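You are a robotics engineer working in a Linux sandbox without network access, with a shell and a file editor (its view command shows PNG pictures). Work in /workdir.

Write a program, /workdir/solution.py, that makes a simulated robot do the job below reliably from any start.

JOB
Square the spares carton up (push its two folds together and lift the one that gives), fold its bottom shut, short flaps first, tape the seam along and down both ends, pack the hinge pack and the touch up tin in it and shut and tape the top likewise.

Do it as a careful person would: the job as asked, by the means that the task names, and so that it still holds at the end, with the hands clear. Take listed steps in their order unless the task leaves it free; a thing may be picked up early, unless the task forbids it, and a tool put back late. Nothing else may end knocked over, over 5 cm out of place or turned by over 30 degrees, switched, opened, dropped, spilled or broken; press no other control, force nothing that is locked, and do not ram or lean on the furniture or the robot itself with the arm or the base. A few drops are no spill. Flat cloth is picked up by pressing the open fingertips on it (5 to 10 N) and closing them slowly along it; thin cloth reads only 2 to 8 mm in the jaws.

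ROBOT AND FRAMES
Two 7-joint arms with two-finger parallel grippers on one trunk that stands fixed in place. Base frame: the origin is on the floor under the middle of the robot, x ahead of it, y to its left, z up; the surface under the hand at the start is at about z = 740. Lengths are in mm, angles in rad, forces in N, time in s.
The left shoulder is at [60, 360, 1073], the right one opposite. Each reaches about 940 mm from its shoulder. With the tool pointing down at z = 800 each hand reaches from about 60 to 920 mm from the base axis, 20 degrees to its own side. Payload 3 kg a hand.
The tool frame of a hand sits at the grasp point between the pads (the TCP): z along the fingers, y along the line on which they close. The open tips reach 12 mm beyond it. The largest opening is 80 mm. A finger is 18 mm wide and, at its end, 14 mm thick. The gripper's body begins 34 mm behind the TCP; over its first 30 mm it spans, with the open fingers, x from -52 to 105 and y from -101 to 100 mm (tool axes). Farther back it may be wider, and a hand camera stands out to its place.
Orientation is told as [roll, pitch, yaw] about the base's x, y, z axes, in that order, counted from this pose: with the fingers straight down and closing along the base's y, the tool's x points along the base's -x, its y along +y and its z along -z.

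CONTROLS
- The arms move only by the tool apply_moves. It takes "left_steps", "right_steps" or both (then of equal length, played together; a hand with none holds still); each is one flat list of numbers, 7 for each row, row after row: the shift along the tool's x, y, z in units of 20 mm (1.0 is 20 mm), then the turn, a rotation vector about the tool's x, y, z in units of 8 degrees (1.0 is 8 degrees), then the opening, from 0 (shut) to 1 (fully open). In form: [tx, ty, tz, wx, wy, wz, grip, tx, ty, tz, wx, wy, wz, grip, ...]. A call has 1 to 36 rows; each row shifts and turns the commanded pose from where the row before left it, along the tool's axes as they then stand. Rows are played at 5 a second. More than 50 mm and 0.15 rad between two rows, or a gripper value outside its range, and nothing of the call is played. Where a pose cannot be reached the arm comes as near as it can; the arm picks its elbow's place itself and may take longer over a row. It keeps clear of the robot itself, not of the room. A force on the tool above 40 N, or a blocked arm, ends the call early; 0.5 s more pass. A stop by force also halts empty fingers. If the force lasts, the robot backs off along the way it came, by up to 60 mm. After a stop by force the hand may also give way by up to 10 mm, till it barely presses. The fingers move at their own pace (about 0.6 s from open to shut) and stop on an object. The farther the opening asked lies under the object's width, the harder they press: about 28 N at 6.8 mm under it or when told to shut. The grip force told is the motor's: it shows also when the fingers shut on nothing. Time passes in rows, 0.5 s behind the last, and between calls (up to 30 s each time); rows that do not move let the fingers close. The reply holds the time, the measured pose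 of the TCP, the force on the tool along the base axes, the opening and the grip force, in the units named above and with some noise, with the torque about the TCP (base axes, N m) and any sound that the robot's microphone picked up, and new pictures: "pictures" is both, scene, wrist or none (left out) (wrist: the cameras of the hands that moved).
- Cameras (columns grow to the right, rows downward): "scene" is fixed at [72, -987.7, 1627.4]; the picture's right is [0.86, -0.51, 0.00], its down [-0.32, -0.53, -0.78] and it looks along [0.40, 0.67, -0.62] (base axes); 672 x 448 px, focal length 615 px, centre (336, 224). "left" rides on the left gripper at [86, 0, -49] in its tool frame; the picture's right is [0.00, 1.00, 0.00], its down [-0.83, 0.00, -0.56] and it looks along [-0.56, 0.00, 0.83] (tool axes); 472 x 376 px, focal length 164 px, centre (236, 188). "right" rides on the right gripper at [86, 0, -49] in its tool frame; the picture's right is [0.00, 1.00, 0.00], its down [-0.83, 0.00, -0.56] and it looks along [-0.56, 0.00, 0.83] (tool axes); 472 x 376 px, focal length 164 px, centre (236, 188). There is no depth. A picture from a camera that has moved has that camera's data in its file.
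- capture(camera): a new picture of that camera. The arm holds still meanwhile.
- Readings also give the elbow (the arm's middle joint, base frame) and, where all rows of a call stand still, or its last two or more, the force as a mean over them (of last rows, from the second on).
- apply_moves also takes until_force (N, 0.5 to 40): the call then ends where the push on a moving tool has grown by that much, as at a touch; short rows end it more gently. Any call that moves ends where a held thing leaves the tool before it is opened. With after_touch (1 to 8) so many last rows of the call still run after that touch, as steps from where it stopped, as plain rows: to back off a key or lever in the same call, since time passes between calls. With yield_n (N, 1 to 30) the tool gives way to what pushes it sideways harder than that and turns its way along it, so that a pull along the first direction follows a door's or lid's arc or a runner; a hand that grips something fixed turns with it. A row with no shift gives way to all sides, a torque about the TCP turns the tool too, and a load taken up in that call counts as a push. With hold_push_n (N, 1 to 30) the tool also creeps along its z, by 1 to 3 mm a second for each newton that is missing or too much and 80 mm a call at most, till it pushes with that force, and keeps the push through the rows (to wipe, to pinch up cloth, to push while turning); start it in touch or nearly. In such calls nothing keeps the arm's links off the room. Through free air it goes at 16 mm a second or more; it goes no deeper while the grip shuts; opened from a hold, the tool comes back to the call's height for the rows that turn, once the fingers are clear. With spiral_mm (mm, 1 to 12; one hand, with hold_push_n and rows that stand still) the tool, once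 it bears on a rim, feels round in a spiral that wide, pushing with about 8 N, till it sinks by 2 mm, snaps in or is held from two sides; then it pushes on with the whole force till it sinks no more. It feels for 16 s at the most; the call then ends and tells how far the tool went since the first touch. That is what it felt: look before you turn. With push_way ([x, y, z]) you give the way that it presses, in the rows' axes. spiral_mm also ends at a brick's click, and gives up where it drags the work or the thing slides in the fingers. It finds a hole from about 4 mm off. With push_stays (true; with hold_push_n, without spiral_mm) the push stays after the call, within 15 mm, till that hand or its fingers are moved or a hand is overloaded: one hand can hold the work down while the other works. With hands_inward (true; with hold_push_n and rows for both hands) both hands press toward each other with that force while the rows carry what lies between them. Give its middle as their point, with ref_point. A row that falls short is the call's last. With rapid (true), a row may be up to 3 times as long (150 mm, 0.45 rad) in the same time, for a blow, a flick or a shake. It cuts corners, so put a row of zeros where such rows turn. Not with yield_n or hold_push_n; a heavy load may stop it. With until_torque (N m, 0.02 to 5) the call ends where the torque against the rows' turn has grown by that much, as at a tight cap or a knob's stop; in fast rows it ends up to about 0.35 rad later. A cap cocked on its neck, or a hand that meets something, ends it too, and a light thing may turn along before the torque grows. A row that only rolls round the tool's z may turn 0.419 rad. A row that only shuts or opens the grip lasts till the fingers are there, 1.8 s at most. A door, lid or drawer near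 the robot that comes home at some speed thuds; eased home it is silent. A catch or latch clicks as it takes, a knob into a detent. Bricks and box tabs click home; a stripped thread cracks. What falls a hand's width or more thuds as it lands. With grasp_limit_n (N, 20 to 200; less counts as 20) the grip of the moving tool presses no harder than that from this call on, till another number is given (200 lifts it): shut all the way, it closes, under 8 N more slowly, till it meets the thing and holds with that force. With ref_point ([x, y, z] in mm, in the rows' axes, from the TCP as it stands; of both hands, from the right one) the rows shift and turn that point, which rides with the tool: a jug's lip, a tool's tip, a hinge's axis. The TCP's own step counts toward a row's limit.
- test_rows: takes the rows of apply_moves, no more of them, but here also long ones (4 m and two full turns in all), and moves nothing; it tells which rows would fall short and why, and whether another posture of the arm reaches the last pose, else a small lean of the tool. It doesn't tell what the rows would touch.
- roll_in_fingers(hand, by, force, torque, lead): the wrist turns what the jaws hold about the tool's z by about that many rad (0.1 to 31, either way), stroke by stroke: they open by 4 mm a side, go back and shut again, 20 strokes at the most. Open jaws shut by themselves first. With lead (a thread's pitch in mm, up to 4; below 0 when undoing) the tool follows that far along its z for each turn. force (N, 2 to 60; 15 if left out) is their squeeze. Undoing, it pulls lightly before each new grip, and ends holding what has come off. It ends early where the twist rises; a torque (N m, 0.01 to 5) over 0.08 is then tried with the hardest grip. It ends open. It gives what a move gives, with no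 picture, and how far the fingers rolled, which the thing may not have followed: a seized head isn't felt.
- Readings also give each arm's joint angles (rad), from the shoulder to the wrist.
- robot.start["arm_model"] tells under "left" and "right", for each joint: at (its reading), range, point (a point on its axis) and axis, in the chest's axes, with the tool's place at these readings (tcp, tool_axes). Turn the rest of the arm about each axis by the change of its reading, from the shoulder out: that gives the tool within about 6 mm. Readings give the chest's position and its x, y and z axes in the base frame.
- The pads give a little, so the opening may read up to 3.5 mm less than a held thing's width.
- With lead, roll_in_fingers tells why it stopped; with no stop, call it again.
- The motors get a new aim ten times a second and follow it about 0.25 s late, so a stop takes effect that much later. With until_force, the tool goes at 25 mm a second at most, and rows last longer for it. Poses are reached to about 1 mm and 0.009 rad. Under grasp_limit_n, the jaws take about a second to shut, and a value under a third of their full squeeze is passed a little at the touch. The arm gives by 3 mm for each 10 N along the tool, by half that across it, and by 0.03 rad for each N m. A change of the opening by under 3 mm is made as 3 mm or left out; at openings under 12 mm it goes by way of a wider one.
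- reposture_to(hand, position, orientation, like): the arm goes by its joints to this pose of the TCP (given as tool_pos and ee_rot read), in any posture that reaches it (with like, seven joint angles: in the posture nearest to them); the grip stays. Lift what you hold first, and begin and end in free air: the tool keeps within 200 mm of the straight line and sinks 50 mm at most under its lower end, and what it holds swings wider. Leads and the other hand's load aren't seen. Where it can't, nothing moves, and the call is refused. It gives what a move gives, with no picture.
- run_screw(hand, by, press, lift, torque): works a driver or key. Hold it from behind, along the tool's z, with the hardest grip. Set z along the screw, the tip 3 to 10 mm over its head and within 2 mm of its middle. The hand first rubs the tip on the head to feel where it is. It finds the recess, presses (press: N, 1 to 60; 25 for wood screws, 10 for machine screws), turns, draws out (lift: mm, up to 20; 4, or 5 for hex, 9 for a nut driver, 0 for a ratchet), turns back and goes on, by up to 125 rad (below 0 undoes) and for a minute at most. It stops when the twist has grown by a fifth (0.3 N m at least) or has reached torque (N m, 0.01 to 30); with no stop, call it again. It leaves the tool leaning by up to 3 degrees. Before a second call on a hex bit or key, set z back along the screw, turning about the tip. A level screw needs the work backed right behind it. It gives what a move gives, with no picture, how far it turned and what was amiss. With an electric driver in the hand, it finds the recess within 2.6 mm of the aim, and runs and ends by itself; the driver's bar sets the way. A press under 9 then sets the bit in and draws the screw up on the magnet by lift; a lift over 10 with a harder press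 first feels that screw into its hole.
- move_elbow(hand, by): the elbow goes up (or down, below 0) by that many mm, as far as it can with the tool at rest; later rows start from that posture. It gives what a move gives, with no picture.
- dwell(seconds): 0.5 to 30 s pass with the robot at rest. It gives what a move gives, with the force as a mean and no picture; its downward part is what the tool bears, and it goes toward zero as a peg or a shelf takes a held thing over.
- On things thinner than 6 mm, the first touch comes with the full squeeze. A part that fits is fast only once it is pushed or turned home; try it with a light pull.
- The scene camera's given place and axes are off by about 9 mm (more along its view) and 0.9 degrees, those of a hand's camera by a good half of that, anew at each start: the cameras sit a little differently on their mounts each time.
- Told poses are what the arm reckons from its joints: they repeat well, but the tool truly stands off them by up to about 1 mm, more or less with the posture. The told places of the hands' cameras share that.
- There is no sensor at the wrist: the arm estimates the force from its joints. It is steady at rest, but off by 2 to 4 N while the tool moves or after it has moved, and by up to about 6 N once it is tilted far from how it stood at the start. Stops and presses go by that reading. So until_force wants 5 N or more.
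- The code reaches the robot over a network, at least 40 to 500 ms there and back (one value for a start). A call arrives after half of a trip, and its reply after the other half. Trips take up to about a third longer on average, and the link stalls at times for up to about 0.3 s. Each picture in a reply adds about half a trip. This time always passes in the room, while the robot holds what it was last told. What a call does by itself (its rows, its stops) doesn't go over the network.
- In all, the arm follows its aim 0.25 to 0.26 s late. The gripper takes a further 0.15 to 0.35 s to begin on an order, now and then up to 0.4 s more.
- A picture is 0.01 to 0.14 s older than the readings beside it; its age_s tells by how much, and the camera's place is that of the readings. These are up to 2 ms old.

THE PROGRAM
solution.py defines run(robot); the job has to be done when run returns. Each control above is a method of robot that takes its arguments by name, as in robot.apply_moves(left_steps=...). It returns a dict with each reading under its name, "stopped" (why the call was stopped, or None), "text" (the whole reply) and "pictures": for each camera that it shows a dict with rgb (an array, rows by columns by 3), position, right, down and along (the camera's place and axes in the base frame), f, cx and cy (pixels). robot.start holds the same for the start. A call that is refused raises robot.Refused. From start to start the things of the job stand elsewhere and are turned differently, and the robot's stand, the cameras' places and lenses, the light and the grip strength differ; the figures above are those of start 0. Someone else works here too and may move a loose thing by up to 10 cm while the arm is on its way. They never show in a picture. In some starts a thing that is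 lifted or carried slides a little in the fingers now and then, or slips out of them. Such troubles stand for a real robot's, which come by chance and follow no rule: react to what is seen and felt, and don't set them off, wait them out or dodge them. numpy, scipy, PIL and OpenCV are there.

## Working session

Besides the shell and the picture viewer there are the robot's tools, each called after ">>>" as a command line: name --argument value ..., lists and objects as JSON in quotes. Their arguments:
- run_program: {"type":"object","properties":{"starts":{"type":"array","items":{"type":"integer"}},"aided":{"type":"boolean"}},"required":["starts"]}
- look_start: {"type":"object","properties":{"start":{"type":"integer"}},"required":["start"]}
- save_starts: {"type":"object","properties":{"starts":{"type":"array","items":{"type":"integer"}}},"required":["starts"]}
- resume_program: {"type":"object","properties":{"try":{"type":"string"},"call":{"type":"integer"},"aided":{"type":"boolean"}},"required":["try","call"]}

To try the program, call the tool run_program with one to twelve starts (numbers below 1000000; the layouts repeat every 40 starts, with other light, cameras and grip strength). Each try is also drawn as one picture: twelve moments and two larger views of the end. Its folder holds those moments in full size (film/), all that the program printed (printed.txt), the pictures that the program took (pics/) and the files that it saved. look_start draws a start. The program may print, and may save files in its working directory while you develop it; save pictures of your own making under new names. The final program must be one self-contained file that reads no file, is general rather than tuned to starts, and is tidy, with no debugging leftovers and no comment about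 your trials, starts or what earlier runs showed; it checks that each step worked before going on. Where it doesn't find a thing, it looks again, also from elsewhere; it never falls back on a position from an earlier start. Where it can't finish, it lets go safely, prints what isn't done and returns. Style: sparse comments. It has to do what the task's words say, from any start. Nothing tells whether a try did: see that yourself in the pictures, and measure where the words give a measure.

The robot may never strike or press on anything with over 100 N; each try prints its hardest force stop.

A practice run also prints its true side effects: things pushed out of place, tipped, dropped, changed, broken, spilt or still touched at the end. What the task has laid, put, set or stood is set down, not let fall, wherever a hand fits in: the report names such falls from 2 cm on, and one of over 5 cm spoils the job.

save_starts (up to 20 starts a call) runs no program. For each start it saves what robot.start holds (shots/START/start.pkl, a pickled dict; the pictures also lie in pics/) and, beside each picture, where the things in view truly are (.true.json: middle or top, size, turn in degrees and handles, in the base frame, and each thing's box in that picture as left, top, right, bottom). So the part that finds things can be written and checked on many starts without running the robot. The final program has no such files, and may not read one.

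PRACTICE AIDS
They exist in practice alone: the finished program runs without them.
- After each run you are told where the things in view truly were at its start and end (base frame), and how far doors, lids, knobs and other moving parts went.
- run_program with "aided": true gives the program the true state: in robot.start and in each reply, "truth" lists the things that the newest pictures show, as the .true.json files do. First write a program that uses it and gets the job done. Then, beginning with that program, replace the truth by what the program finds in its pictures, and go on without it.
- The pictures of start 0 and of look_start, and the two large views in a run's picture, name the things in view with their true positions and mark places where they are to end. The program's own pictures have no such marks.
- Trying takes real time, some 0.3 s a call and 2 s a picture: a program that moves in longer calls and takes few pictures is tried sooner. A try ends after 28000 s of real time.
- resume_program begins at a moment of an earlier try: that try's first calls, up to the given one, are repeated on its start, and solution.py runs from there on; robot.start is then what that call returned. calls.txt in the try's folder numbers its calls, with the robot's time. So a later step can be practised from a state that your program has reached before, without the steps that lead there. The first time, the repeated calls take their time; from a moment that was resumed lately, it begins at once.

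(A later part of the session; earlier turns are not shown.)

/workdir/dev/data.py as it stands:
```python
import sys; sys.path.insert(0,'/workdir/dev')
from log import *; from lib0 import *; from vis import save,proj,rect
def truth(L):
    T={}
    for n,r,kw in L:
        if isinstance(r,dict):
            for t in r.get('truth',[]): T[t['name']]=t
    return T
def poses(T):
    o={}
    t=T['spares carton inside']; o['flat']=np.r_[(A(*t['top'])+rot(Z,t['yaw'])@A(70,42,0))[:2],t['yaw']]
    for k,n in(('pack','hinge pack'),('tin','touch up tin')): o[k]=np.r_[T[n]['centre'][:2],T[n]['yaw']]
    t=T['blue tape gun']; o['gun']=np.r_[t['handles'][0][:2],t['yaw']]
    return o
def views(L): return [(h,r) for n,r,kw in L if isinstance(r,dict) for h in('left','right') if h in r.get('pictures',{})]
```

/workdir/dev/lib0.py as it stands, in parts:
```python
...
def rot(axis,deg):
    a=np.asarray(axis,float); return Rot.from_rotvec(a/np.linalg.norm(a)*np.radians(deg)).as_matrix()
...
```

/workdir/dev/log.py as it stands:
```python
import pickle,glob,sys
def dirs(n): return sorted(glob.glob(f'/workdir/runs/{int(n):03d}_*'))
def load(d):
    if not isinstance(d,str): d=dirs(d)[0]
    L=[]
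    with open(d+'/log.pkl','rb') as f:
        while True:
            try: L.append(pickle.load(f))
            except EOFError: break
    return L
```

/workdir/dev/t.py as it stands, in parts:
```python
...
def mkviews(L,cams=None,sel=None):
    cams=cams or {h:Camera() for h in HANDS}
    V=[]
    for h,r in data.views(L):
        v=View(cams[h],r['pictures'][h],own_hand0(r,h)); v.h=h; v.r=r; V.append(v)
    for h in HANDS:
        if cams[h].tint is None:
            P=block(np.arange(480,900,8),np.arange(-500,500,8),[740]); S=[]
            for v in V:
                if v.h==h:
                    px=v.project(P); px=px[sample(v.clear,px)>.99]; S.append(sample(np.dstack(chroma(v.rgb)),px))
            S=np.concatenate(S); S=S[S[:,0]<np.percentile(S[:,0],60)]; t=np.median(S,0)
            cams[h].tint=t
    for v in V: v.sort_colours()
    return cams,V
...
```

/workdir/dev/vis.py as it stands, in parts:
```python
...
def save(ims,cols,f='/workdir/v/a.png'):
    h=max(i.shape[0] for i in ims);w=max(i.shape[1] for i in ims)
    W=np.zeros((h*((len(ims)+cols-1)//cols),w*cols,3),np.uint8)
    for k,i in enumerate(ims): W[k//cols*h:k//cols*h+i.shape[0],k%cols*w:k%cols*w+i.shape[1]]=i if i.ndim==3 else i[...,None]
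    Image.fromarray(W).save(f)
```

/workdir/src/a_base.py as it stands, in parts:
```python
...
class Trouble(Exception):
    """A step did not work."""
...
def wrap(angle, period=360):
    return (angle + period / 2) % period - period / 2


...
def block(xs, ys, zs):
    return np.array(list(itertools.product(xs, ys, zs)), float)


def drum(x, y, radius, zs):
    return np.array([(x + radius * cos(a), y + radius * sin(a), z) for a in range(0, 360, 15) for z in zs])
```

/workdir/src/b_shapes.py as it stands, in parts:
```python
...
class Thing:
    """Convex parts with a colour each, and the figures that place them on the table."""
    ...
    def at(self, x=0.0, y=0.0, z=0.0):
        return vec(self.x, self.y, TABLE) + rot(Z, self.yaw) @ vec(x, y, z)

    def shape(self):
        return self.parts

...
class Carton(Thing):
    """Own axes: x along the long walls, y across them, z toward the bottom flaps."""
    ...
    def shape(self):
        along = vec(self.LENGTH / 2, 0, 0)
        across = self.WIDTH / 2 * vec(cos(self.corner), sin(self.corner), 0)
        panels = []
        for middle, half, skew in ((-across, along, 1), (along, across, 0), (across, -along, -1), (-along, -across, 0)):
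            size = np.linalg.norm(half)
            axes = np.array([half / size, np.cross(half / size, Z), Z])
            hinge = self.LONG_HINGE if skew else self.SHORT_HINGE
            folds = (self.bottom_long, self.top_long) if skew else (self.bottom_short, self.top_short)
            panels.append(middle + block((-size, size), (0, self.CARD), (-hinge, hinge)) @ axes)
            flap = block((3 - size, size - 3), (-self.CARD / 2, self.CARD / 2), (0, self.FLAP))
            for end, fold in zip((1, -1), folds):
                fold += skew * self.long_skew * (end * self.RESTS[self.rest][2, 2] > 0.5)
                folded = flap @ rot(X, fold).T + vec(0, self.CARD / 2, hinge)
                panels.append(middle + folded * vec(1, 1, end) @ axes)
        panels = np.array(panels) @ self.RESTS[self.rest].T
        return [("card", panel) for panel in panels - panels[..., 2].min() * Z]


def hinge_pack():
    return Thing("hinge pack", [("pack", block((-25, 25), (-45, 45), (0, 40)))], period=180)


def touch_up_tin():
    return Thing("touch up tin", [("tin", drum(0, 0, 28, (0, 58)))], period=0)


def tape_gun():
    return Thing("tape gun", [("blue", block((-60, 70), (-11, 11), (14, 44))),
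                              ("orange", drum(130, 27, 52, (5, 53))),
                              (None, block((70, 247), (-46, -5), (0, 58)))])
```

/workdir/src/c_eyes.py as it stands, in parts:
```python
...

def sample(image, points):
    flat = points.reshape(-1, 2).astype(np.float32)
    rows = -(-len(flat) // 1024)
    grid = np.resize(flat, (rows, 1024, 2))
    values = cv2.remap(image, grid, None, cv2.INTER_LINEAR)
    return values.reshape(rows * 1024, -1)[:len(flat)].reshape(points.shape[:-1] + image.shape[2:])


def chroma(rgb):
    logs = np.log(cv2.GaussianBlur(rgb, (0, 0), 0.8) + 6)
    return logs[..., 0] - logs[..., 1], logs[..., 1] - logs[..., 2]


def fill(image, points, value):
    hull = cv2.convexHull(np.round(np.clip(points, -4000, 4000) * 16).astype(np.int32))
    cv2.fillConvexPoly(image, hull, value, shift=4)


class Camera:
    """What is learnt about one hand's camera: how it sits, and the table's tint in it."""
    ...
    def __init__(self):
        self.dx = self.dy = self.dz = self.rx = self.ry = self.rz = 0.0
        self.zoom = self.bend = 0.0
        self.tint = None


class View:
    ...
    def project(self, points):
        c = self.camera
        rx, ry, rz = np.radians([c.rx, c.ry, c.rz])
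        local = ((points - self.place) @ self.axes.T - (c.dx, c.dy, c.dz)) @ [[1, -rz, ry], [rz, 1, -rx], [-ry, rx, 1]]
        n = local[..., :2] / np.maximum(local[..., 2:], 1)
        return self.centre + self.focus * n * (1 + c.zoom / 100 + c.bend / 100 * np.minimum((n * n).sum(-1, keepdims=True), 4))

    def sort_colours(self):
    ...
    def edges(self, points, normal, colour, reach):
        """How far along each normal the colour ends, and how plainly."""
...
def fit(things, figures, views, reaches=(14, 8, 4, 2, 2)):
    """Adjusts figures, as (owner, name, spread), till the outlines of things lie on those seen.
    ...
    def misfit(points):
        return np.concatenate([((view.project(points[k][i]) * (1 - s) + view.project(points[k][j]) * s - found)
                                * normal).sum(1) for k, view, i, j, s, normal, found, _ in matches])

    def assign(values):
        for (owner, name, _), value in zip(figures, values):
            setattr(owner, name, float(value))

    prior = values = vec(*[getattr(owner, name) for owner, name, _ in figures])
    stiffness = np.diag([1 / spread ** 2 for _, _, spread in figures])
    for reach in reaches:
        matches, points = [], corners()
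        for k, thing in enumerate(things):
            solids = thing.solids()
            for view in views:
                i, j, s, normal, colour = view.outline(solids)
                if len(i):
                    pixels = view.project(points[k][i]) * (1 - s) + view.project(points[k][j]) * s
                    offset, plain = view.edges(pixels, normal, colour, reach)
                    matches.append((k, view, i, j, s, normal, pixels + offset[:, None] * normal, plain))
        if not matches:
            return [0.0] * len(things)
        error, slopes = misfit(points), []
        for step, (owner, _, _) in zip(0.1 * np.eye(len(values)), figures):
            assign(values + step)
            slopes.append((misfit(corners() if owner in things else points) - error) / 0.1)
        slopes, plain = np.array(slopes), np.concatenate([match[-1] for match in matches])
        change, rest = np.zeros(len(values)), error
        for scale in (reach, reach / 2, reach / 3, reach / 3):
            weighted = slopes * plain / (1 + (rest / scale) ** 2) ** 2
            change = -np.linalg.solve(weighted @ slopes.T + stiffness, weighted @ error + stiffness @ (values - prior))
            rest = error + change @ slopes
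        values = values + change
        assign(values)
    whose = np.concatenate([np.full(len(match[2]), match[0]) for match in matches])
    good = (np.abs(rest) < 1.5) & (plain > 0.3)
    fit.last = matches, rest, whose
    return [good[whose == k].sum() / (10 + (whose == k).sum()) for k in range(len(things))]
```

View /workdir/v/a.png

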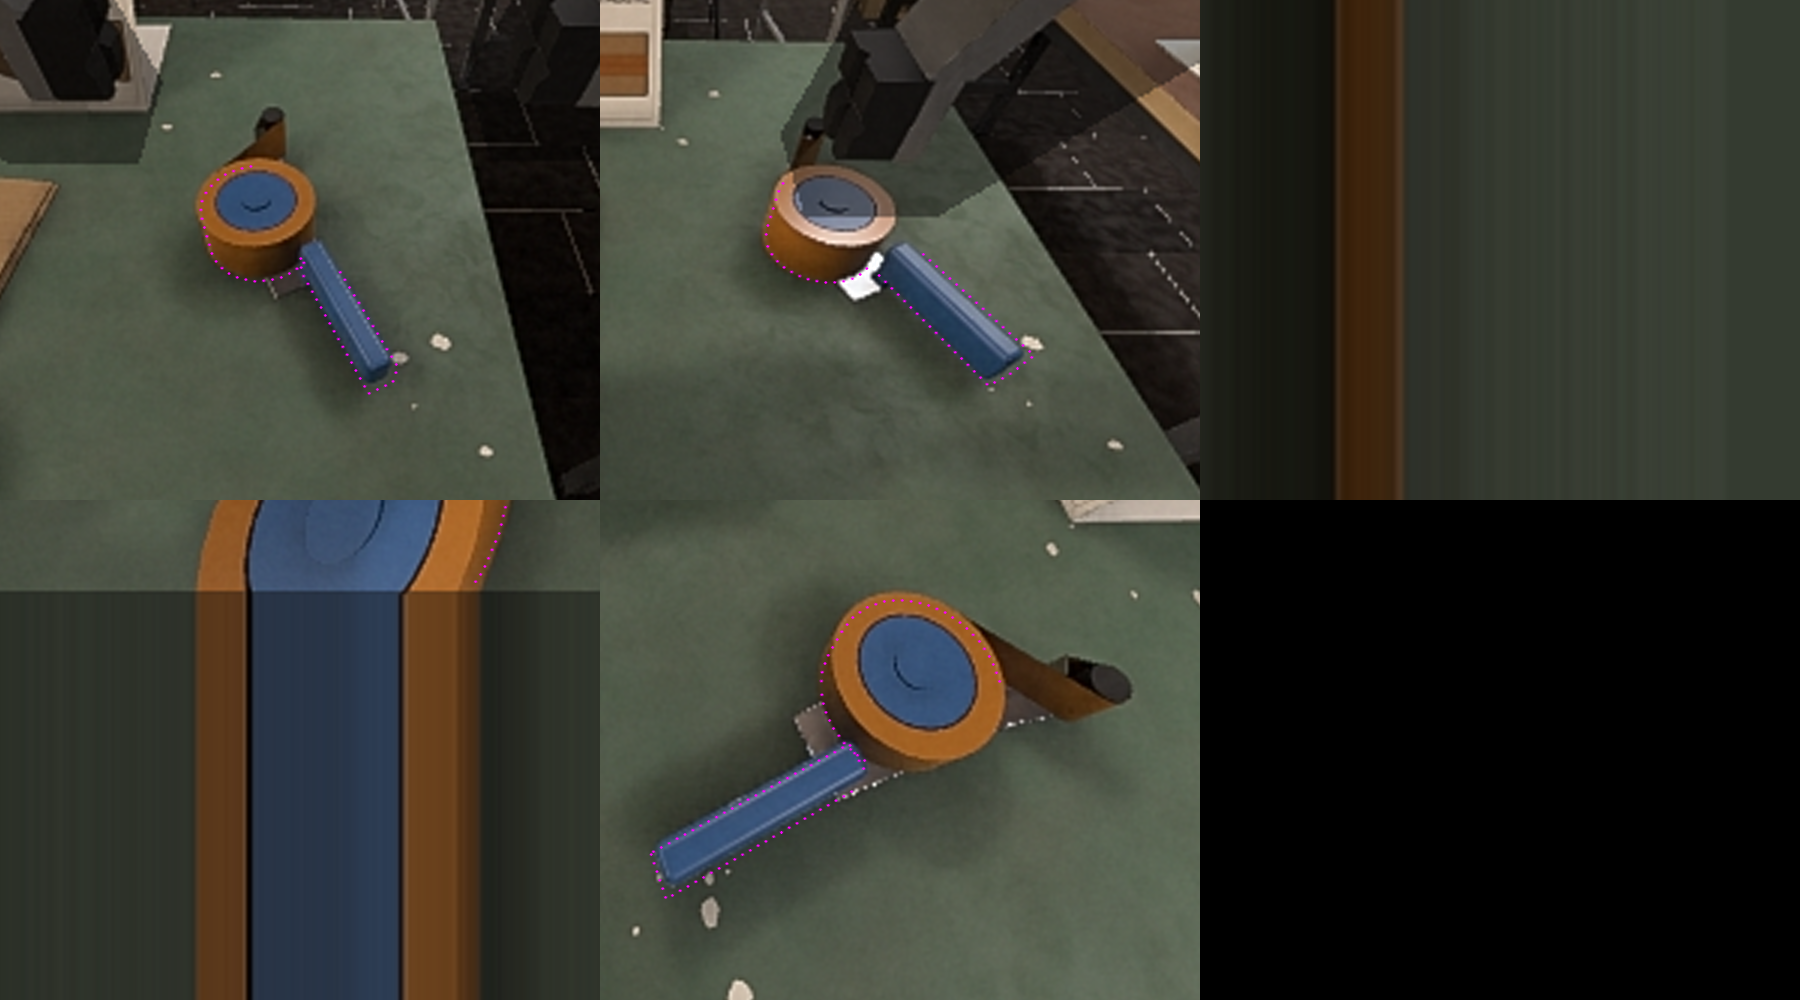

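```bash
cd /workdir && python3 - <<'E'
import re
p='src/b_shapes.py'; s=open(p).read()
i=s.index('def hinge_pack')
s=s[:i]+'''def hinge_pack():
    return Thing("hinge pack", [("pack", block((-24.7, 24.7), (-44.5, 44.5), (0, 38.5)))], period=180)


def touch_up_tin():
    return Thing("touch up tin", [("tin", drum(0, 0, 28, (0, 56)))], period=15)


def tape_gun():
    return Thing("tape gun", [("blue", block((-57, 70), (-10, 10), (14, 44))),
                              ("orange", drum(130.4, 26.6, 54, (4.5, 53.5))),
                              (None, block((66, 247), (-46, -5), (0, 58)))])


'''
open(p,'w').write(s)
p='src/c_eyes.py'; s=open(p).read()
s=s.replace("        self.zoom = self.bend = 0.0\n","")
s=s.replace('''        n = local[..., :2] / np.maximum(local[..., 2:], 1)
        return self.centre + self.focus * n * (1 + c.zoom / 100 + c.bend / 100 * np.minimum((n * n).sum(-1, keepdims=True), 4))
''','''        return self.centre + self.focus * local[..., :2] / np.maximum(local[..., 2:], 1)
''')
s+='''class Plan:
    """Maps of the table as seen from above; rows run along x, columns along y."""

    CELL = 5.0
    POINTS = np.dstack(np.meshgrid(np.arange(350, 1080, CELL), np.arange(-850, 700, CELL), [TABLE], indexing="ij"))

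    def __init__(self, views):
        self.views = views

    def seen(self, colour, height):
        for view in self.views:
            pixels = view.project(self.POINTS + height * Z)
            yield sample(view.colours[colour], pixels), sample(view.clear, pixels)

    def share(self, colour, height):
        shares, weights = map(np.array, zip(*self.seen(colour, height)))
        return (shares * weights).sum(0) / (weights.sum(0) + 0.1)

    def empty(self, height):
        """Where some view sees bare table through this height; specks do not count."""
        bare = np.any([share * clear > 0.6 for share, clear in self.seen("table", height)], axis=0)
        return cv2.morphologyEx(bare.astype(np.uint8), cv2.MORPH_CLOSE, np.ones((5, 5), np.uint8)) > 0

    @classmethod
    def cells(cls, points):
        return (points - cls.POINTS[0, 0])[..., 1::-1] / cls.CELL

    @classmethod
    def covered(cls, solids, margin=0.0):
        image = np.zeros(cls.POINTS.shape[:2], np.uint8)
        for corners in solids:
            fill(image, cls.cells(corners), 1)
        return cls.room(image == 0) <= margin

    @classmethod
    def room(cls, free):
        """Distance to the nearest place that is not free; below zero inside of such places."""
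        inside, outside = (cv2.distanceTransform(m.astype(np.uint8), cv2.DIST_L2, 5) for m in (free, ~free))
        return np.clip(inside - outside, -200, 200) * cls.CELL

    def likely_places(self, thing, count=4):
        layers = {}
        for colour, corners in thing.shape():
            if colour:
                layers[colour] = np.r_[layers.get(colour, corners), corners]
        yaws = np.arange(0, thing.period, 7.5)
        scores = np.zeros((len(yaws),) + self.POINTS.shape[:2])
        for colour, corners in layers.items():
            height = 0.9 * corners[:, 2].max()
            own = self.share(colour, height)
            around = self.share("table", height) - own
            for score, yaw in zip(scores, yaws):
                foot = np.zeros((101, 101), np.float32)
                fill(foot, (corners @ rot(Z, yaw).T)[:, 1::-1] / self.CELL + 50, 1)
                rim = cv2.dilate(foot, np.ones((9, 9))) - foot
                score += cv2.filter2D(own, -1, foot / foot.sum()) + cv2.filter2D(around, -1, rim / rim.sum()) / 2
        for _ in range(count):
            turn, row, column = np.unravel_index(np.argmax(scores), scores.shape)
            place = self.POINTS[row, column]
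            yield {"x": place[0], "y": place[1], "yaw": thing.yaw + wrap(yaws[turn] - thing.yaw, thing.period)}
            alike = np.abs(wrap(yaws - yaws[turn], thing.period)) < 25
            scores[alike[:, None, None] & (np.linalg.norm(self.POINTS - place, axis=2) < 40)] = -1


def pose_figures(thing, **others):
    return [(thing, name, spread) for name, spread in {"x": 50, "y": 50, "yaw": 20, **others}.items()]


def locate(thing, views, guesses=({},), **others):
    """Fits the thing, first where it is expected and then wherever it might be. Returns how well it fits."""
    before, results = dict(vars(thing)), []

    def attempt(guess):
        vars(thing).update({**before, **guess})
        results.append((fit([thing], pose_figures(thing, **others), views)[0], dict(vars(thing))))

    for guess in guesses:
        attempt(guess)
    if max(quality for quality, _ in results) < 0.7:
        for guess in guesses:
            vars(thing).update({**before, **guess})
            for place in list(Plan(views).likely_places(thing)):
                attempt({**guess, **place})
    quality, found = max(results, key=lambda result: result[0])
    vars(thing).update(found if quality >= FOUND else before)
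    return quality


def learn_tint(camera, views):
    spots = block(np.arange(480, 900, 8), np.arange(-500, 500, 8), [TABLE])
    tints = []
    for view in views:
        pixels = view.project(spots)
        tints.append(sample(np.dstack(chroma(view.rgb)), pixels)[sample(view.clear, pixels) > 0.99])
    tints = np.concatenate(tints)
    camera.tint = np.median(tints[tints[:, 0] < np.median(tints[:, 0])], axis=0)
    for _ in range(3):
        camera.tint = np.median(tints[np.linalg.norm(tints - camera.tint, axis=1) < 0.08], axis=0)


def slots_show(carton, views):
    """How dark the flat carton is where the slots between its upper flaps should be."""
    spots = np.array([[carton.at(-30 + aside, end * out, 11) for aside in (-14, -2, 0, 2, 14)]
                      for end in (1, -1) for out in range(56, 110, 6)])
    total = 0.0
    for view in views:
        pixels = view.project(spots)
        light = sample(view.rgb, pixels).sum(2) + 1
        dip = 1 - light[:, 1:4].min(1) / light[:, [0, 4]].min(1)
        total += dip @ (sample(view.clear * view.colours["card"], pixels)[:, [0, 4]].min(1))
    return total


'''
s=s.replace("def sample(image","FOUND = 0.5\n\n\ndef sample(image")
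open(p,'w').write(s)
p='dev/t.py'; s=open(p).read()
i=s.index("        if cams[h].tint is None:"); j=s.index("    for v in V: v.sort_colours()")
s=s[:i]+"        if cams[h].tint is None: learn_tint(cams[h],[v for v in V if v.h==h])\n"+s[j:]
open(p,'w').write(s)
E
cat > /tmp/a.py <<'E'
exec(open('/workdir/dev/t.py').read())
ims=[]
for d in dirs(39):
    L=load(d); cams,V=mkviews(L[1:]); P=poses(truth(L))
    t0=time.time()
    c=Carton(); q0=locate(c,V)
    cf=[(cams[h],n,s) for h in HANDS for n,s in Camera.SPREAD.items()]
    if q0<FOUND: vars(c).update(next(Plan(V).likely_places(c)))
    q=fit([c],pose_figures(c)+cf,V)
    a=slots_show(c,V); c.yaw+=180; b=slots_show(c,V)
    if a>b: c.yaw-=180
    T=[c,hinge_pack(),touch_up_tin(),tape_gun()]
    q+=[locate(t,V) for t in T[1:]]
    fit(T,sum([pose_figures(t) for t in T],[])+cf,V,(3,2,2))
    e=np.concatenate([wrap(vec(t.x,t.y,t.yaw)-P[k],vec(9999,9999,t.period if k!='flat' else 360)) for t,k in zip(T,P)])
    t1=time.time()-t0
    alt=[]
    for t in T:
        s=dict(vars(t)); o=0
        for pl in list(Plan(V).likely_places(t,6)):
            vars(t).update(pl); qq=fit([t],pose_figures(t),V)[0]
            if np.hypot(t.x-s['x'],t.y-s['y'])>5 or abs(wrap(t.yaw-s['yaw'],t.period))>8: o=max(o,qq)
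        vars(t).update(s); alt.append(o)
    print(d[-2:],round(q0,2),np.round(q,2),np.round(alt,2),round(a),round(b),e.round(1),round(t1,1))
    p=Plan(V); im=np.dstack([p.empty(z)*255 for z in(4,68,130)]).astype(np.uint8)[::-1,::-1]; ims.append(cv2.resize(im,None,fx=2,fy=2,interpolation=0))
save(ims,3)
E
python3 /tmp/a.py
```

```text
35 0.56 [0.89 0.71 0.85 0.88] [0.37 0.33 0.31 0.32] 65 -3 [ 0.7  0.1  0.3 -0.2 -0.5 -0.3  0.  -0.   2.4 -1.6  0.4 -0.5] 2.2
40 0.64 [0.81 0.75 0.83 0.85] [0.16 0.36 0.22 0.55] 0 76 [ 2.3 -2.7 -0.1  1.9 -1.6  0.4  1.8 -1.8 -0.3  1.2 -1.  -0.2] 2.1
43 0.6 [0.76 0.66 0.57 0.78] [0.27 0.37 0.29 0.51] 0 69 [-1.6 -0.6 -0.5 -1.2  1.2 -0.4 -1.3  1.3 -2.7 -2.  -0.1 -0.3] 2.0
47 0.61 [0.97 0.83 0.85 0.88] [0.   0.39 0.27 0.59] 95 0 [ 1.1 -1.3 -0.3  0.1  0.1 -0.6  0.1 -0.3  3.7  1.2 -0.9  0.3] 2.1
56 0.57 [0.7  0.76 0.72 0.78] [0.34 0.37 0.26 0.51] -1 102 [ 0.3  1.4 -0.3  0.2  1.3  0.4  0.8  1.  -0.1  0.7  1.7  0.2] 2.1
58 0.67 [0.96 0.86 0.81 0.9 ] [0.   0.34 0.31 0.46] 90 1 [ 0.2  0.7  0.  -0.2  0.1 -0.3  0.2  0.8 -6.5  0.2  0.9  0.5] 2.1
61 0.56 [0.71 0.75 0.73 0.65] [0.34 0.39 0.18 0.51] 0 42 [-0.2  0.6 -0.1 -0.3  0.1  0.4  0.5 -0.   6.2  0.7  0.   0.7] 2.1
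71 0.44 [0.73 0.71 0.66 0.62] [0.31 0.38 0.27 0.12] -6 74 [ 1.1 -0.9  0.6  1.1 -0.1  0.2  0.8 -0.1 -6.7  0.3  1.6 -0.1] 2.2
72 0.61 [0.91 0.89 0.83 0.91] [0.32 0.38 0.28 0.53] 97 -2 [-0.1  0.2 -0.2  0.5 -0.9 -0.1  0.5 -0.3 -0.9 -1.9  0.1 -0.7] 2.1
73 0.37 [0.94 0.88 0.86 0.88] [0.   0.38 0.32 0.48] 102 0 [ 1.1 -1.   0.4 -0.6  1.1  0.2  0.2  0.4 -4.7  0.3 -0.8 -0.1] 2.3
74 0.66 [0.95 0.87 0.87 0.81] [0.17 0.35 0.26 0.12] 89 0 [ 1.6  0.9  0.1  1.4  0.9 -0.7  0.5  0.5  6.4  0.3  1.   0.2] 2.1
78 0.51 [0.97 0.86 0.82 0.88] [0.   0.36 0.3  0.2 ] 111 0 [-0.5 -1.4 -0.6 -0.8 -0.5 -0.  -0.2 -1.2  3.9 -2.3 -0.2 -0.4] 2.1
```

View /workdir/v/a.png

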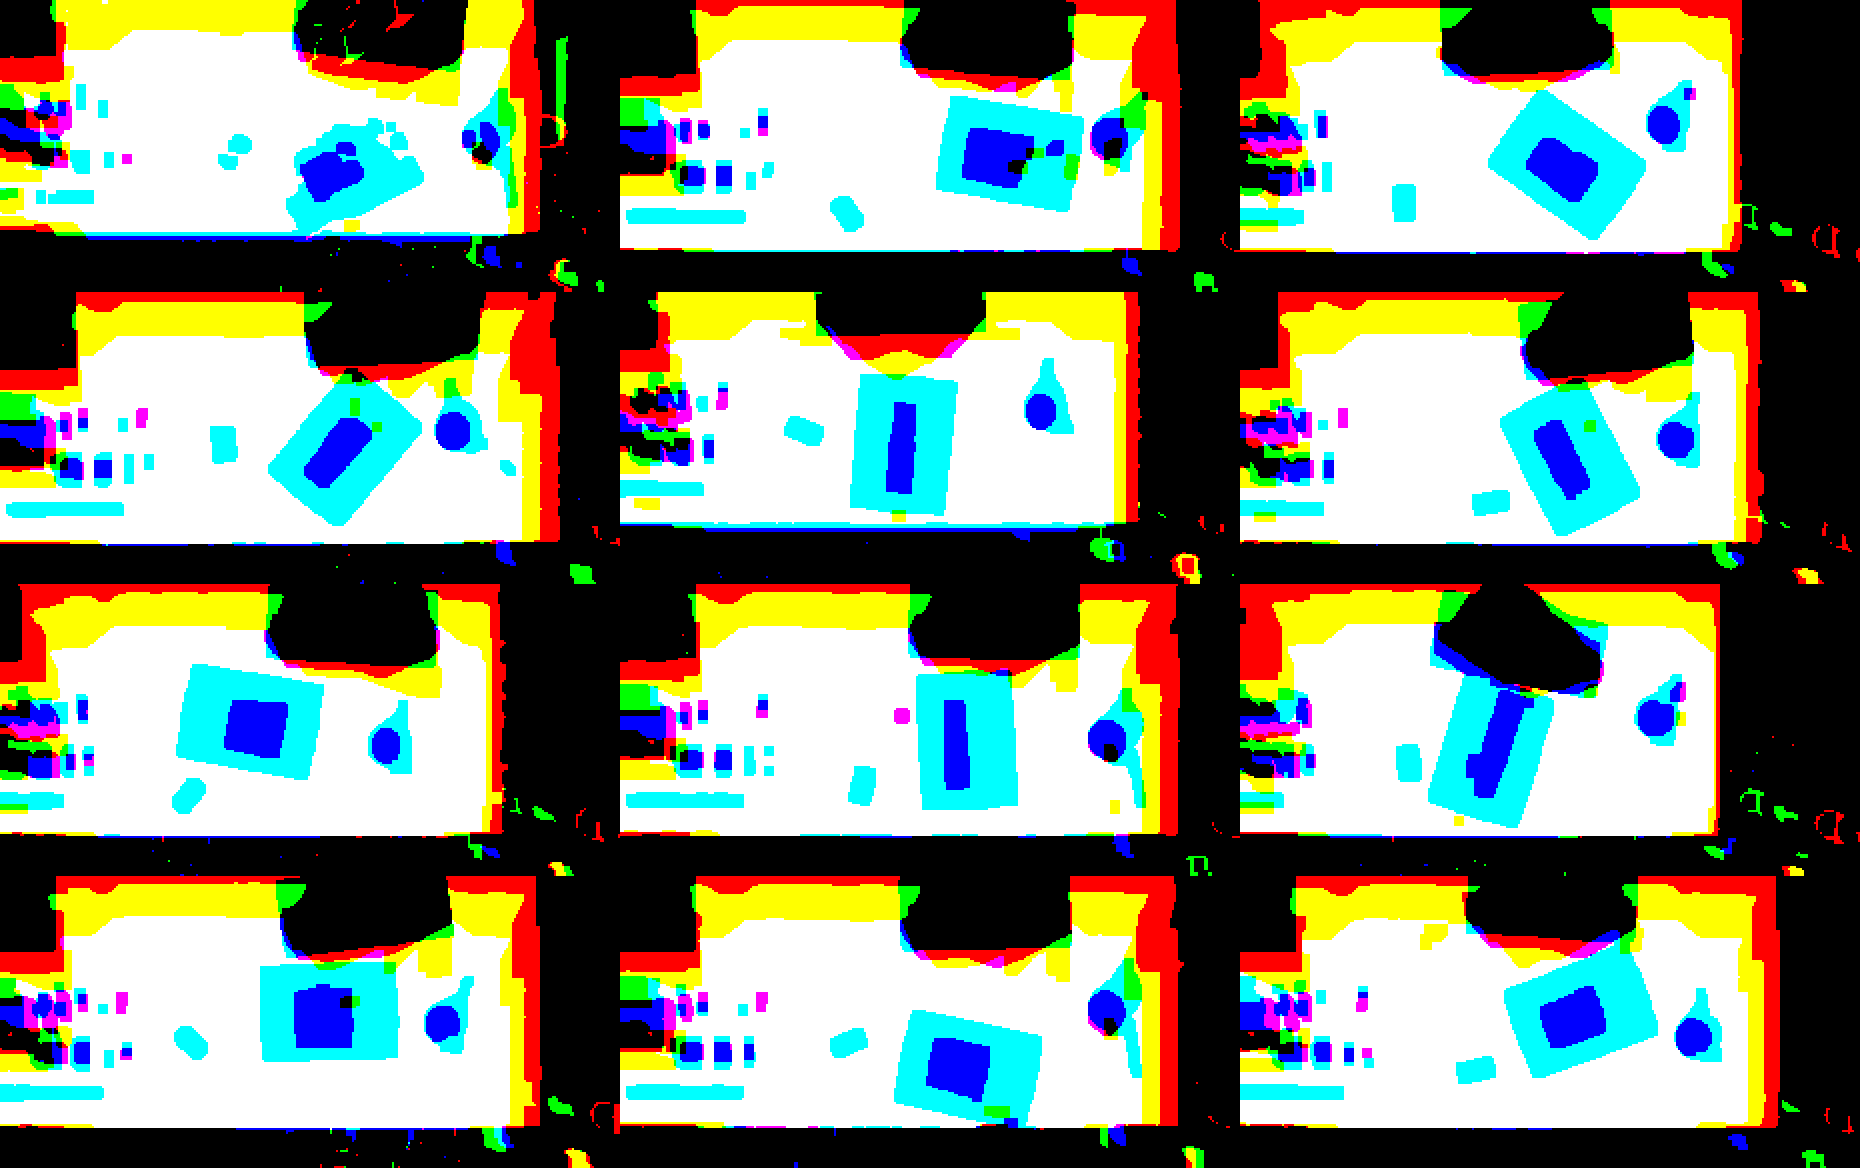

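```bash
cd /workdir && grep -h "^  \[" runs/0[0-3]*/out.txt | sed -E 's/^  \[[0-9]+\] //; s/-?[0-9]+(\.[0-9]+)?/N/g' | sort | uniq -c | sort -rn | head -30; python3 - <<'E'
import sys; sys.path.insert(0,'/workdir/dev')
from log import *
seen=set()
for n in range(5,39):
    try: L=load(n)
    except Exception: continue
    for name,r,kw in L:
        if isinstance(r,dict) and r.get('stopped'):
            s=str(r['stopped'])[:70]
            if s not in seen: seen.add(s); print(n,r['stopped'])
        if isinstance(r,str): print('REF',n,r[:200])
E
```

```text
     58 heard: rip
     16 heard: rip, rip
     11 right hand out of reach, approached as far as the arm can: row N (row N: the arm is stretched; short by N mm and N rad)
      8 heard: rip, rip, rip
      6 stopped in row N (right hand): the force on the tool passed its limit at N N (the readings are from after the stop); the commanded pose is now the measured one
      6 heard: snap
      5 stopped in row N (left hand): the force on the tool passed its limit at N N (the readings are from after the stop); the commanded pose is now the measured one
      4 right hand out of reach, approached as far as the arm can: row N (row N: joint N at its end (N is at the shoulder); short by N mm and N rad)
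      3 left hand out of reach, approached as far as the arm can: row N (row N: the arm would meet the other arm; short by N mm and N rad)
      2 stopped in row N (right hand): touch
      1 the right forearm leant on something, up to N N
      1 heard: rip | stopped in row N (right hand): touch
10 stopped in row 12 (right hand): the force on the tool passed its limit at 151 N (the readings are from after the stop); the commanded pose is now the measured one
10 stopped in row 7 (right hand): the force on the tool passed its limit at 49 N (the readings are from after the stop); the commanded pose is now the measured one
10 stopped in row 5 (right hand): the force on the tool passed its limit at 60 N (the readings are from after the stop); the commanded pose is now the measured one
10 stopped in row 6 (right hand): the force on the tool passed its limit at 64 N (the readings are from after the stop); the commanded pose is now the measured one
10 stopped in row 8 (right hand): the force on the tool passed its limit at 40 N (the readings are from after the stop); the commanded pose is now the measured one
11 stopped in row 15 (right hand): the force on the tool changed by as much as was asked; the commanded pose now lies on the row's line, as far along as the tool got
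19 stopped in row 9 (left hand): the force on the tool passed its limit at 49 N (the readings are from after the stop); the commanded pose is now the measured one
20 stopped in row 9 (right hand): the force on the tool changed by as much as was asked; the commanded pose now lies on the row's line, as far along as the tool got
28 stopped in row 7 (left hand): the force on the tool passed its limit at 46 N (the readings are from after the stop); the commanded pose is now the measured one
32 stopped in row 25 (left hand): the force on the tool passed its limit at 55 N (the readings are from after the stop); the commanded pose is now the measured one
34 stopped in row 5 (left hand): the force on the tool passed its limit at 50 N (the readings are from after the stop); the commanded pose is now the measured one
35 stopped in row 11 (left hand): the force on the tool passed its limit at 46 N (the readings are from after the stop); the commanded pose is now the measured one
```

```bash
cd /workdir && ls src && wc -l src/*
```

```text
a_base.py
b_shapes.py
c_eyes.py
   55 src/a_base.py
   66 src/b_shapes.py
  273 src/c_eyes.py
  394 total
```

```bash
cd /workdir && python3 - <<'E'
p='src/b_shapes.py'; s=open(p).read()
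s=s.replace("    def shape(self):\n        along =","    def panels(self):\n        along =")
s=s.replace('''        panels = np.array(panels) @ self.RESTS[self.rest].T
        return [("card", panel) for panel in panels - panels[..., 2].min() * Z]
''','''        return np.array(panels) @ self.RESTS[self.rest].T

    def shape(self):
        panels = self.panels()
        return [("card", panel) for panel in panels - panels[..., 2].min() * Z]

    def middle(self):
        return self.at(z=-self.panels()[..., 2].min())
''')
open(p,'w').write(s)
p='src/c_eyes.py'; s=open(p).read()
i=s.index("    def seen(self"); j=s.index("    @classmethod\n    def cells")
s=s[:i]+'''    def share(self, colour, height):
        total, count = 0.0, 0.1
        for view in self.views:
            pixels = view.project(self.POINTS + height * Z)
            total, count = total + sample(view.colours[colour] * view.clear, pixels), count + sample(view.clear, pixels)
        return total / count

'''+s[j:]
s=s.replace('''    def likely_places(''','''    @classmethod
    def stamp(cls, solids, yaw=0.0):
        image = np.zeros((101, 101), np.uint8)
        for corners in solids:
            fill(image, (corners @ rot(Z, yaw).T)[:, 1::-1] / cls.CELL + 50, 1)
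        return image

    @classmethod
    def distance(cls, place):
        return np.linalg.norm((cls.POINTS - place)[..., :2], axis=2)

    def likely_places(''')
s=s.replace('''                foot = np.zeros((101, 101), np.float32)
                fill(foot, (corners @ rot(Z, yaw).T)[:, 1::-1] / self.CELL + 50, 1)
''','''                foot = self.stamp([corners], yaw)
''')
s=s.replace("(np.linalg.norm(self.POINTS - place, axis=2) < 40)","(self.distance(place) < 40)")
s=s.replace("* normal).sum(1) for k, view, i, j, s, normal, found, _ in matches])","* normal).sum(1) for k, view, i, j, s, normal, found in matches])")
s=s.replace("        matches, points = [], corners()\n","        matches, plain, labels, points = [], [], [], corners()\n")
s=s.replace('''                    offset, plain = view.edges(pixels, normal, colour, reach)
                    matches.append((k, view, i, j, s, normal, pixels + offset[:, None] * normal, plain))
''','''                    offset, plainness = view.edges(pixels, normal, colour, reach)
                    matches.append((k, view, i, j, s, normal, pixels + offset[:, None] * normal))
                    plain.extend(plainness)
                    labels.extend(colour)
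''')
s=s.replace("slopes, plain = np.array(slopes), np.concatenate([match[-1] for match in matches])","slopes, plain, labels = map(np.array, (slopes, plain, labels))")
i=s.index("    whose = np"); j=s.index("class Plan")
s=s[:i]+'''    good = (np.abs(rest) < 1.5) & (plain > 0.3)
    return [min(good[labels == colour].sum() / (5 + (labels == colour).sum()) for colour, _ in thing.shape() if colour)
            for thing in things]


'''+s[j:]
open(p,'w').write(s)
E
cat > src/d_arms.py <<'E'
# ---------------------------------------------------------------- moving

def pointing_down(yaw):
    return rot(Z, yaw) @ DOWN


def inward(tilt):
    """A hand on the +y side, its fingers leaning from straight down toward -y, its camera on the outside."""
    return rot(X, -tilt) @ pointing_down(-90)


def tip_at(point, axes, opening, tip=(0, 0, 0)):
    """The waypoint that brings tip, given in the tool's frame, to point."""
    return point - axes @ vec(*tip), axes, opening


def placed(origin, yaw, waypoint):
    point, axes, opening = waypoint
    return origin + rot(Z, yaw) @ point, rot(Z, yaw) @ axes, opening


class Arms:
    """Moves the hands through waypoints, each a position, the tool's axes and an opening."""

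    def __init__(self, robot):
        self.robot, self.reply = robot, robot.start
        self.aim = {hand: (*self.pose(hand), 1.0) for hand in HANDS}
        self.heard = []

    def pose(self, hand):
        axes = Rotation.from_euler("xyz", self.reply[hand + "_ee_rot"]).as_matrix() @ DOWN
        return vec(*self.reply[hand + "_tool_pos"]), axes

    def force(self, hand):
        return vec(*self.reply[hand + "_wrist_force"])

    def width(self, hand):
        return self.reply[hand + "_gripper_width"]

    def solids(self, hand):
        point, axes = self.pose(hand)
        half = self.width(hand) / 2
        finger = np.r_[block((-12, 12), (half - 5, half + 18), [15]), block((-14, 14), (half + 8, half + 50), [-34])]
        body = block((-30, 26), (-101, 101), (-80, -31))
        return [corners @ axes.T + point for corners in (finger, finger * (1, -1, 1), body)]

    def rows(self, paths, step, turn):
        aim = dict(self.aim)
        for waypoints in zip(*paths.values()):
            goals = dict(zip(paths, waypoints))
            shift = {hand: goals[hand][0] - aim[hand][0] for hand in goals}
            spin = {hand: Rotation.from_matrix(aim[hand][1].T @ goals[hand][1]).as_rotvec() for hand in goals}
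            count = int(max(max(np.linalg.norm(shift[hand]) / step, np.degrees(np.linalg.norm(spin[hand])) / turn)
                            for hand in goals) - 1e-6) + 1
            for _ in range(count):
                row = {}
                for hand, (_, _, opening) in goals.items():
                    point, axes, _ = aim[hand]
                    row[hand] = [*(axes.T @ shift[hand] / count / 20), *(np.degrees(spin[hand]) / count / 8), opening]
                    turned = axes @ Rotation.from_rotvec(spin[hand] / count).as_matrix()
                    aim[hand] = point + shift[hand] / count, turned, opening
                yield row, dict(aim)

    def move(self, left=None, right=None, step=40.0, turn=7.5, pictures="none", **options):
        """Returns False if it ended at a touch that was asked for."""
        paths = {hand: path for hand, path in zip(HANDS, (left, right)) if path}
        rows = list(self.rows(paths, step, turn))
        while rows:
            batch, rows = rows[:36], rows[36:]
            steps = {hand + "_steps": [float(value) for row, _ in batch for value in row[hand]] for hand in paths}
            self.reply = self.robot.apply_moves(**steps, **options, pictures="none" if rows else pictures)
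            self.aim = batch[-1][1]
            for sounds in re.findall(r"heard: (.*)", self.reply["text"]):
                self.heard += re.findall(r"\w+", sounds)
            stop = self.reply["stopped"]
            short = max(np.linalg.norm(self.pose(hand)[0] - self.aim[hand][0]) for hand in paths)
            if stop or ("out of reach" in self.reply["text"] and short > 12):
                self.aim.update({hand: (*self.pose(hand), self.aim[hand][2]) for hand in paths})
                if stop and "as much as was asked" in stop:
                    return False
                raise Trouble(stop or "a pose was out of reach")
        return True

    def shift(self, step=40.0, **moves):
        shifts = {hand: moves.pop(hand) for hand in HANDS if hand in moves}
        paths = {hand: [(self.aim[hand][0] + by, *self.aim[hand][1:])] for hand, by in shifts.items()}
        return self.move(step=step, **paths, **moves)

    def grip(self, hand, opening, **options):
        self.move(**{hand: [(*self.aim[hand][:2], opening)]}, **options)

    def opposed(self, origin, yaw, path, **options):
        """The left hand follows path about origin, the right hand the same path half a turn round."""
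        return self.move(left=[placed(origin, yaw, waypoint) for waypoint in path],
                         right=[placed(origin, yaw + 180, waypoint) for waypoint in path], **options)


E
cat > src/e_site.py <<'E'
# ---------------------------------------------------------------- room on the table

class Site:
    """Chooses where the carton is turned, squared and worked on, and where the contents wait."""

    FRONT = 510
    FINGERS = [block((-12, 12), (-58, 58), [0])]
    BODY = [block((-31, 31), (-101, 101), [0]), block((-109, 52), (-20, 20), [0])]

    def __init__(self, views, carton, gun, contents):
        plan = Plan(views)
        solid = (plan.share("table", 2) < 0.3) & (plan.share("table", 12) < 0.3)
        solid &= ~Plan.covered([c for thing in (carton, *contents) for _, c in thing.solids()], 12)
        solid = cv2.morphologyEx(solid.astype(np.uint8), cv2.MORPH_OPEN, np.ones((3, 3), np.uint8)) > 0
        self.bare = ~solid & ~Plan.covered([corners for _, corners in gun.solids()])
        self.standing = ~self.bare & (Plan.POINTS[..., 0] > self.FRONT)
        self.tall = self.standing & (plan.share("table", 62) < 0.3)

        gun_side = max(corners[:, 1].max() for _, corners in gun.solids())
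        self.bench = vec(595, max(-35, gun_side + 245), TABLE)
        self.squaring = vec(630, max(-100, gun_side + 295), TABLE)

        flat = block((-170, 170), (-118, 118), [0])
        turning = [flat @ rot(Z, -90 + share * wrap(carton.yaw + 90)).T for share in np.linspace(1, 0, 25)]
        sweep = cv2.dilate(Plan.stamp(turning), np.ones((7, 7), np.uint8)).astype(np.float32)
        cost = 20 * cv2.filter2D(self.standing.astype(np.float32), -1, sweep) + 1000 * (Plan.POINTS[..., 0] < 550)
        cost += Plan.distance(carton.at()) + 1.1 * Plan.distance(self.squaring)
        self.pivot = Plan.POINTS[np.unravel_index(np.argmin(cost), cost.shape)]

        ways = [np.r_[turning[0] + carton.at(), turning[0] + self.pivot],
                np.r_[turning[-1] + self.pivot, turning[-1] + self.squaring]]
        self.needed = Plan.covered(ways + [corners + self.pivot for corners in turning], 15) | Plan.covered([
            self.squaring + block((-125, 125), (-250, 250), [0]), self.squaring + block((-40, 40), (-325, 325), [0]),
            self.bench + block((-300, 195), (-200, 200), [0]), self.bench + block((-55, 95), (-250, 250), [0])])

    def hand_room(self, yaw, neighbour):
        """How far a hand that points down at this yaw stays from other things, for each place."""
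        low = self.standing | Plan.covered([corners for _, corners in neighbour.solids()])
        return np.minimum(cv2.erode(Plan.room(~low), Plan.stamp(self.FINGERS, yaw)),
                          cv2.erode(Plan.room(~self.tall), Plan.stamp(self.BODY, yaw)))

    def best_yaw(self, thing, yaws, neighbour):
        column, row = np.round(Plan.cells(thing.at())).astype(int)
        return max(yaws, key=lambda yaw: min(self.hand_room(yaw, neighbour)[row, column], 20) - abs(yaw + 70) / 20)

    def in_the_way(self, thing):
        return (self.needed & Plan.covered([corners for _, corners in thing.solids()])).any()

    def waiting_place(self, thing, neighbour):
        """Where to set the thing aside, and the yaw of the hand there."""
        other = Plan.covered([corners for _, corners in neighbour.solids()], 20)
        room = Plan.room(self.bare & ~self.needed & ~other)
        options = []
        for yaw in (-135, -90, -45, 0):
            own = cv2.erode(room, Plan.stamp([corners for _, corners in thing.shape()], yaw + 90))
            merit = np.minimum(np.minimum(own, self.hand_room(yaw, neighbour)), 22) - Plan.distance(thing.at()) / 40
            merit[(Plan.distance(vec(60, 360, 0)) > 800) | (Plan.POINTS[..., 1] < self.bench[1])] = -np.inf
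            cell = np.unravel_index(np.argmax(merit), merit.shape)
            options.append((merit[cell], yaw, Plan.POINTS[cell]))
        _, yaw, place = max(options, key=lambda option: option[0])
        return place, yaw


E
cat > /tmp/a.py <<'E'
exec(open('/workdir/dev/t.py').read())
ims=[]
for d in dirs(39):
    L=load(d); cams,V=mkviews(L[1:]); P=poses(truth(L))
    T=[Carton(),hinge_pack(),touch_up_tin(),tape_gun()]
    for t,k in zip(T,P): t.x,t.y,t.yaw=P[k]
    cf=[(cams[h],n,s) for h in HANDS for n,s in Camera.SPREAD.items()]
    q=fit(T,sum([pose_figures(t) for t in T],[])+cf,V)
    c,pack,tin,gun=T; t0=time.time()
    S=Site(V,c,gun,(pack,tin))
    im=np.full(S.bare.shape+(3,),255,np.uint8); im[S.needed]=(255,240,170); im[~S.bare]=140; im[S.tall]=0
    im=cv2.resize(im,None,fx=2,fy=2,interpolation=0)
    def dr(solids,col):
        for s in solids: cv2.polylines(im,[cv2.convexHull((Plan.cells(s)*2+.5).round().astype(np.int32))],True,col)
    dr([np.concatenate([s for _,s in c.solids()])],(200,100,0))
    for t in(pack,tin): dr([s for _,s in t.solids()],(255,0,255))
    o=[]
    for t,n in((tin,pack),(pack,tin)):
        if S.in_the_way(t):
            y0=S.best_yaw(t,range(-160,21,15) if t is tin else [wrap(t.yaw-90+70,180)-70],n)
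            p,y=S.waiting_place(t,n); t.x,t.y,t.yaw=p[0],p[1],y+90; dr([s for _,s in t.solids()],(0,0,255)); dr([b@rot(Z,y).T+p for b in S.BODY],(0,200,0))
            o.append((t.name[-4:],round(y0),p[:2].tolist(),y))
    print(d[-2:],np.round(q,2),S.bench[:2],S.squaring[:2],S.pivot[:2],o,round(time.time()-t0,1))
    ims.append(im[::-1,::-1])
save(ims,3)
E
python3 /tmp/a.py
```

```text
35 [0.89 0.73 0.9  0.86] [595. -35.] [ 630. -100.] [ 630. -100.] [(' tin', -70, [840.0, 185.0], -135), ('pack', -37, [740.0, 235.0], -90)] 0.2
40 [0.94 0.85 0.9  0.83] [595. -35.] [ 630. -100.] [ 630. -100.] [(' tin', -70, [745.0, 220.0], -135), ('pack', -145, [525.0, 265.0], 0)] 0.2
43 [0.98 0.84 0.84 0.91] [595. -35.] [630.   -23.01] [630. -25.] [('pack', 5, [540.0, 295.0], -90)] 0.1
47 [0.97 0.84 0.89 0.86] [595. -35.] [630.   -95.64] [ 635. -100.] [(' tin', -70, [500.0, 250.0], -90), ('pack', 5, [810.0, 215.0], -45)] 0.2
56 [0.96 0.91 0.87 0.83] [595. -35.] [630.   -17.81] [635. -15.] [('pack', -113, [740.0, 280.0], 0)] 0.2
58 [0.97 0.88 0.81 0.86] [595. -35.] [630.   -51.09] [630. -55.] [(' tin', -70, [725.0, 255.0], -135), ('pack', -79, [520.0, 265.0], 0)] 0.2
61 [0.97 0.86 0.89 0.85] [595.   21.2] [630.   71.2] [635.  70.] [(' tin', -70, [535.0, 375.0], -90), ('pack', -39, [770.0, 375.0], -45)] 0.2
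71 [0.95 0.82 0.88 0.86] [595. -35.] [ 630. -100.] [ 630. -100.] [(' tin', -70, [840.0, 185.0], -135), ('pack', -14, [525.0, 265.0], 0)] 0.2
72 [0.92 0.9  0.83 0.89] [595. -35.] [630.     3.21] [605.  40.] [('pack', 9, [720.0, 325.0], -90)] 0.1
73 [0.97 0.89 0.86 0.88] [595. -35.] [630.   -67.62] [635. -70.] [(' tin', -70, [840.0, 185.0], -135), ('pack', -133, [740.0, 260.0], -45)] 0.2
74 [0.95 0.88 0.87 0.82] [595. -35.] [ 630. -100.] [ 630. -100.] [(' tin', -70, [840.0, 185.0], -135), ('pack', -65, [540.0, 275.0], 0)] 0.2
78 [0.95 0.88 0.86 0.87] [595. -35.] [630.   -96.07] [ 635. -100.] [(' tin', -70, [840.0, 185.0], -90), ('pack', -78, [525.0, 265.0], 0)] 0.2
```

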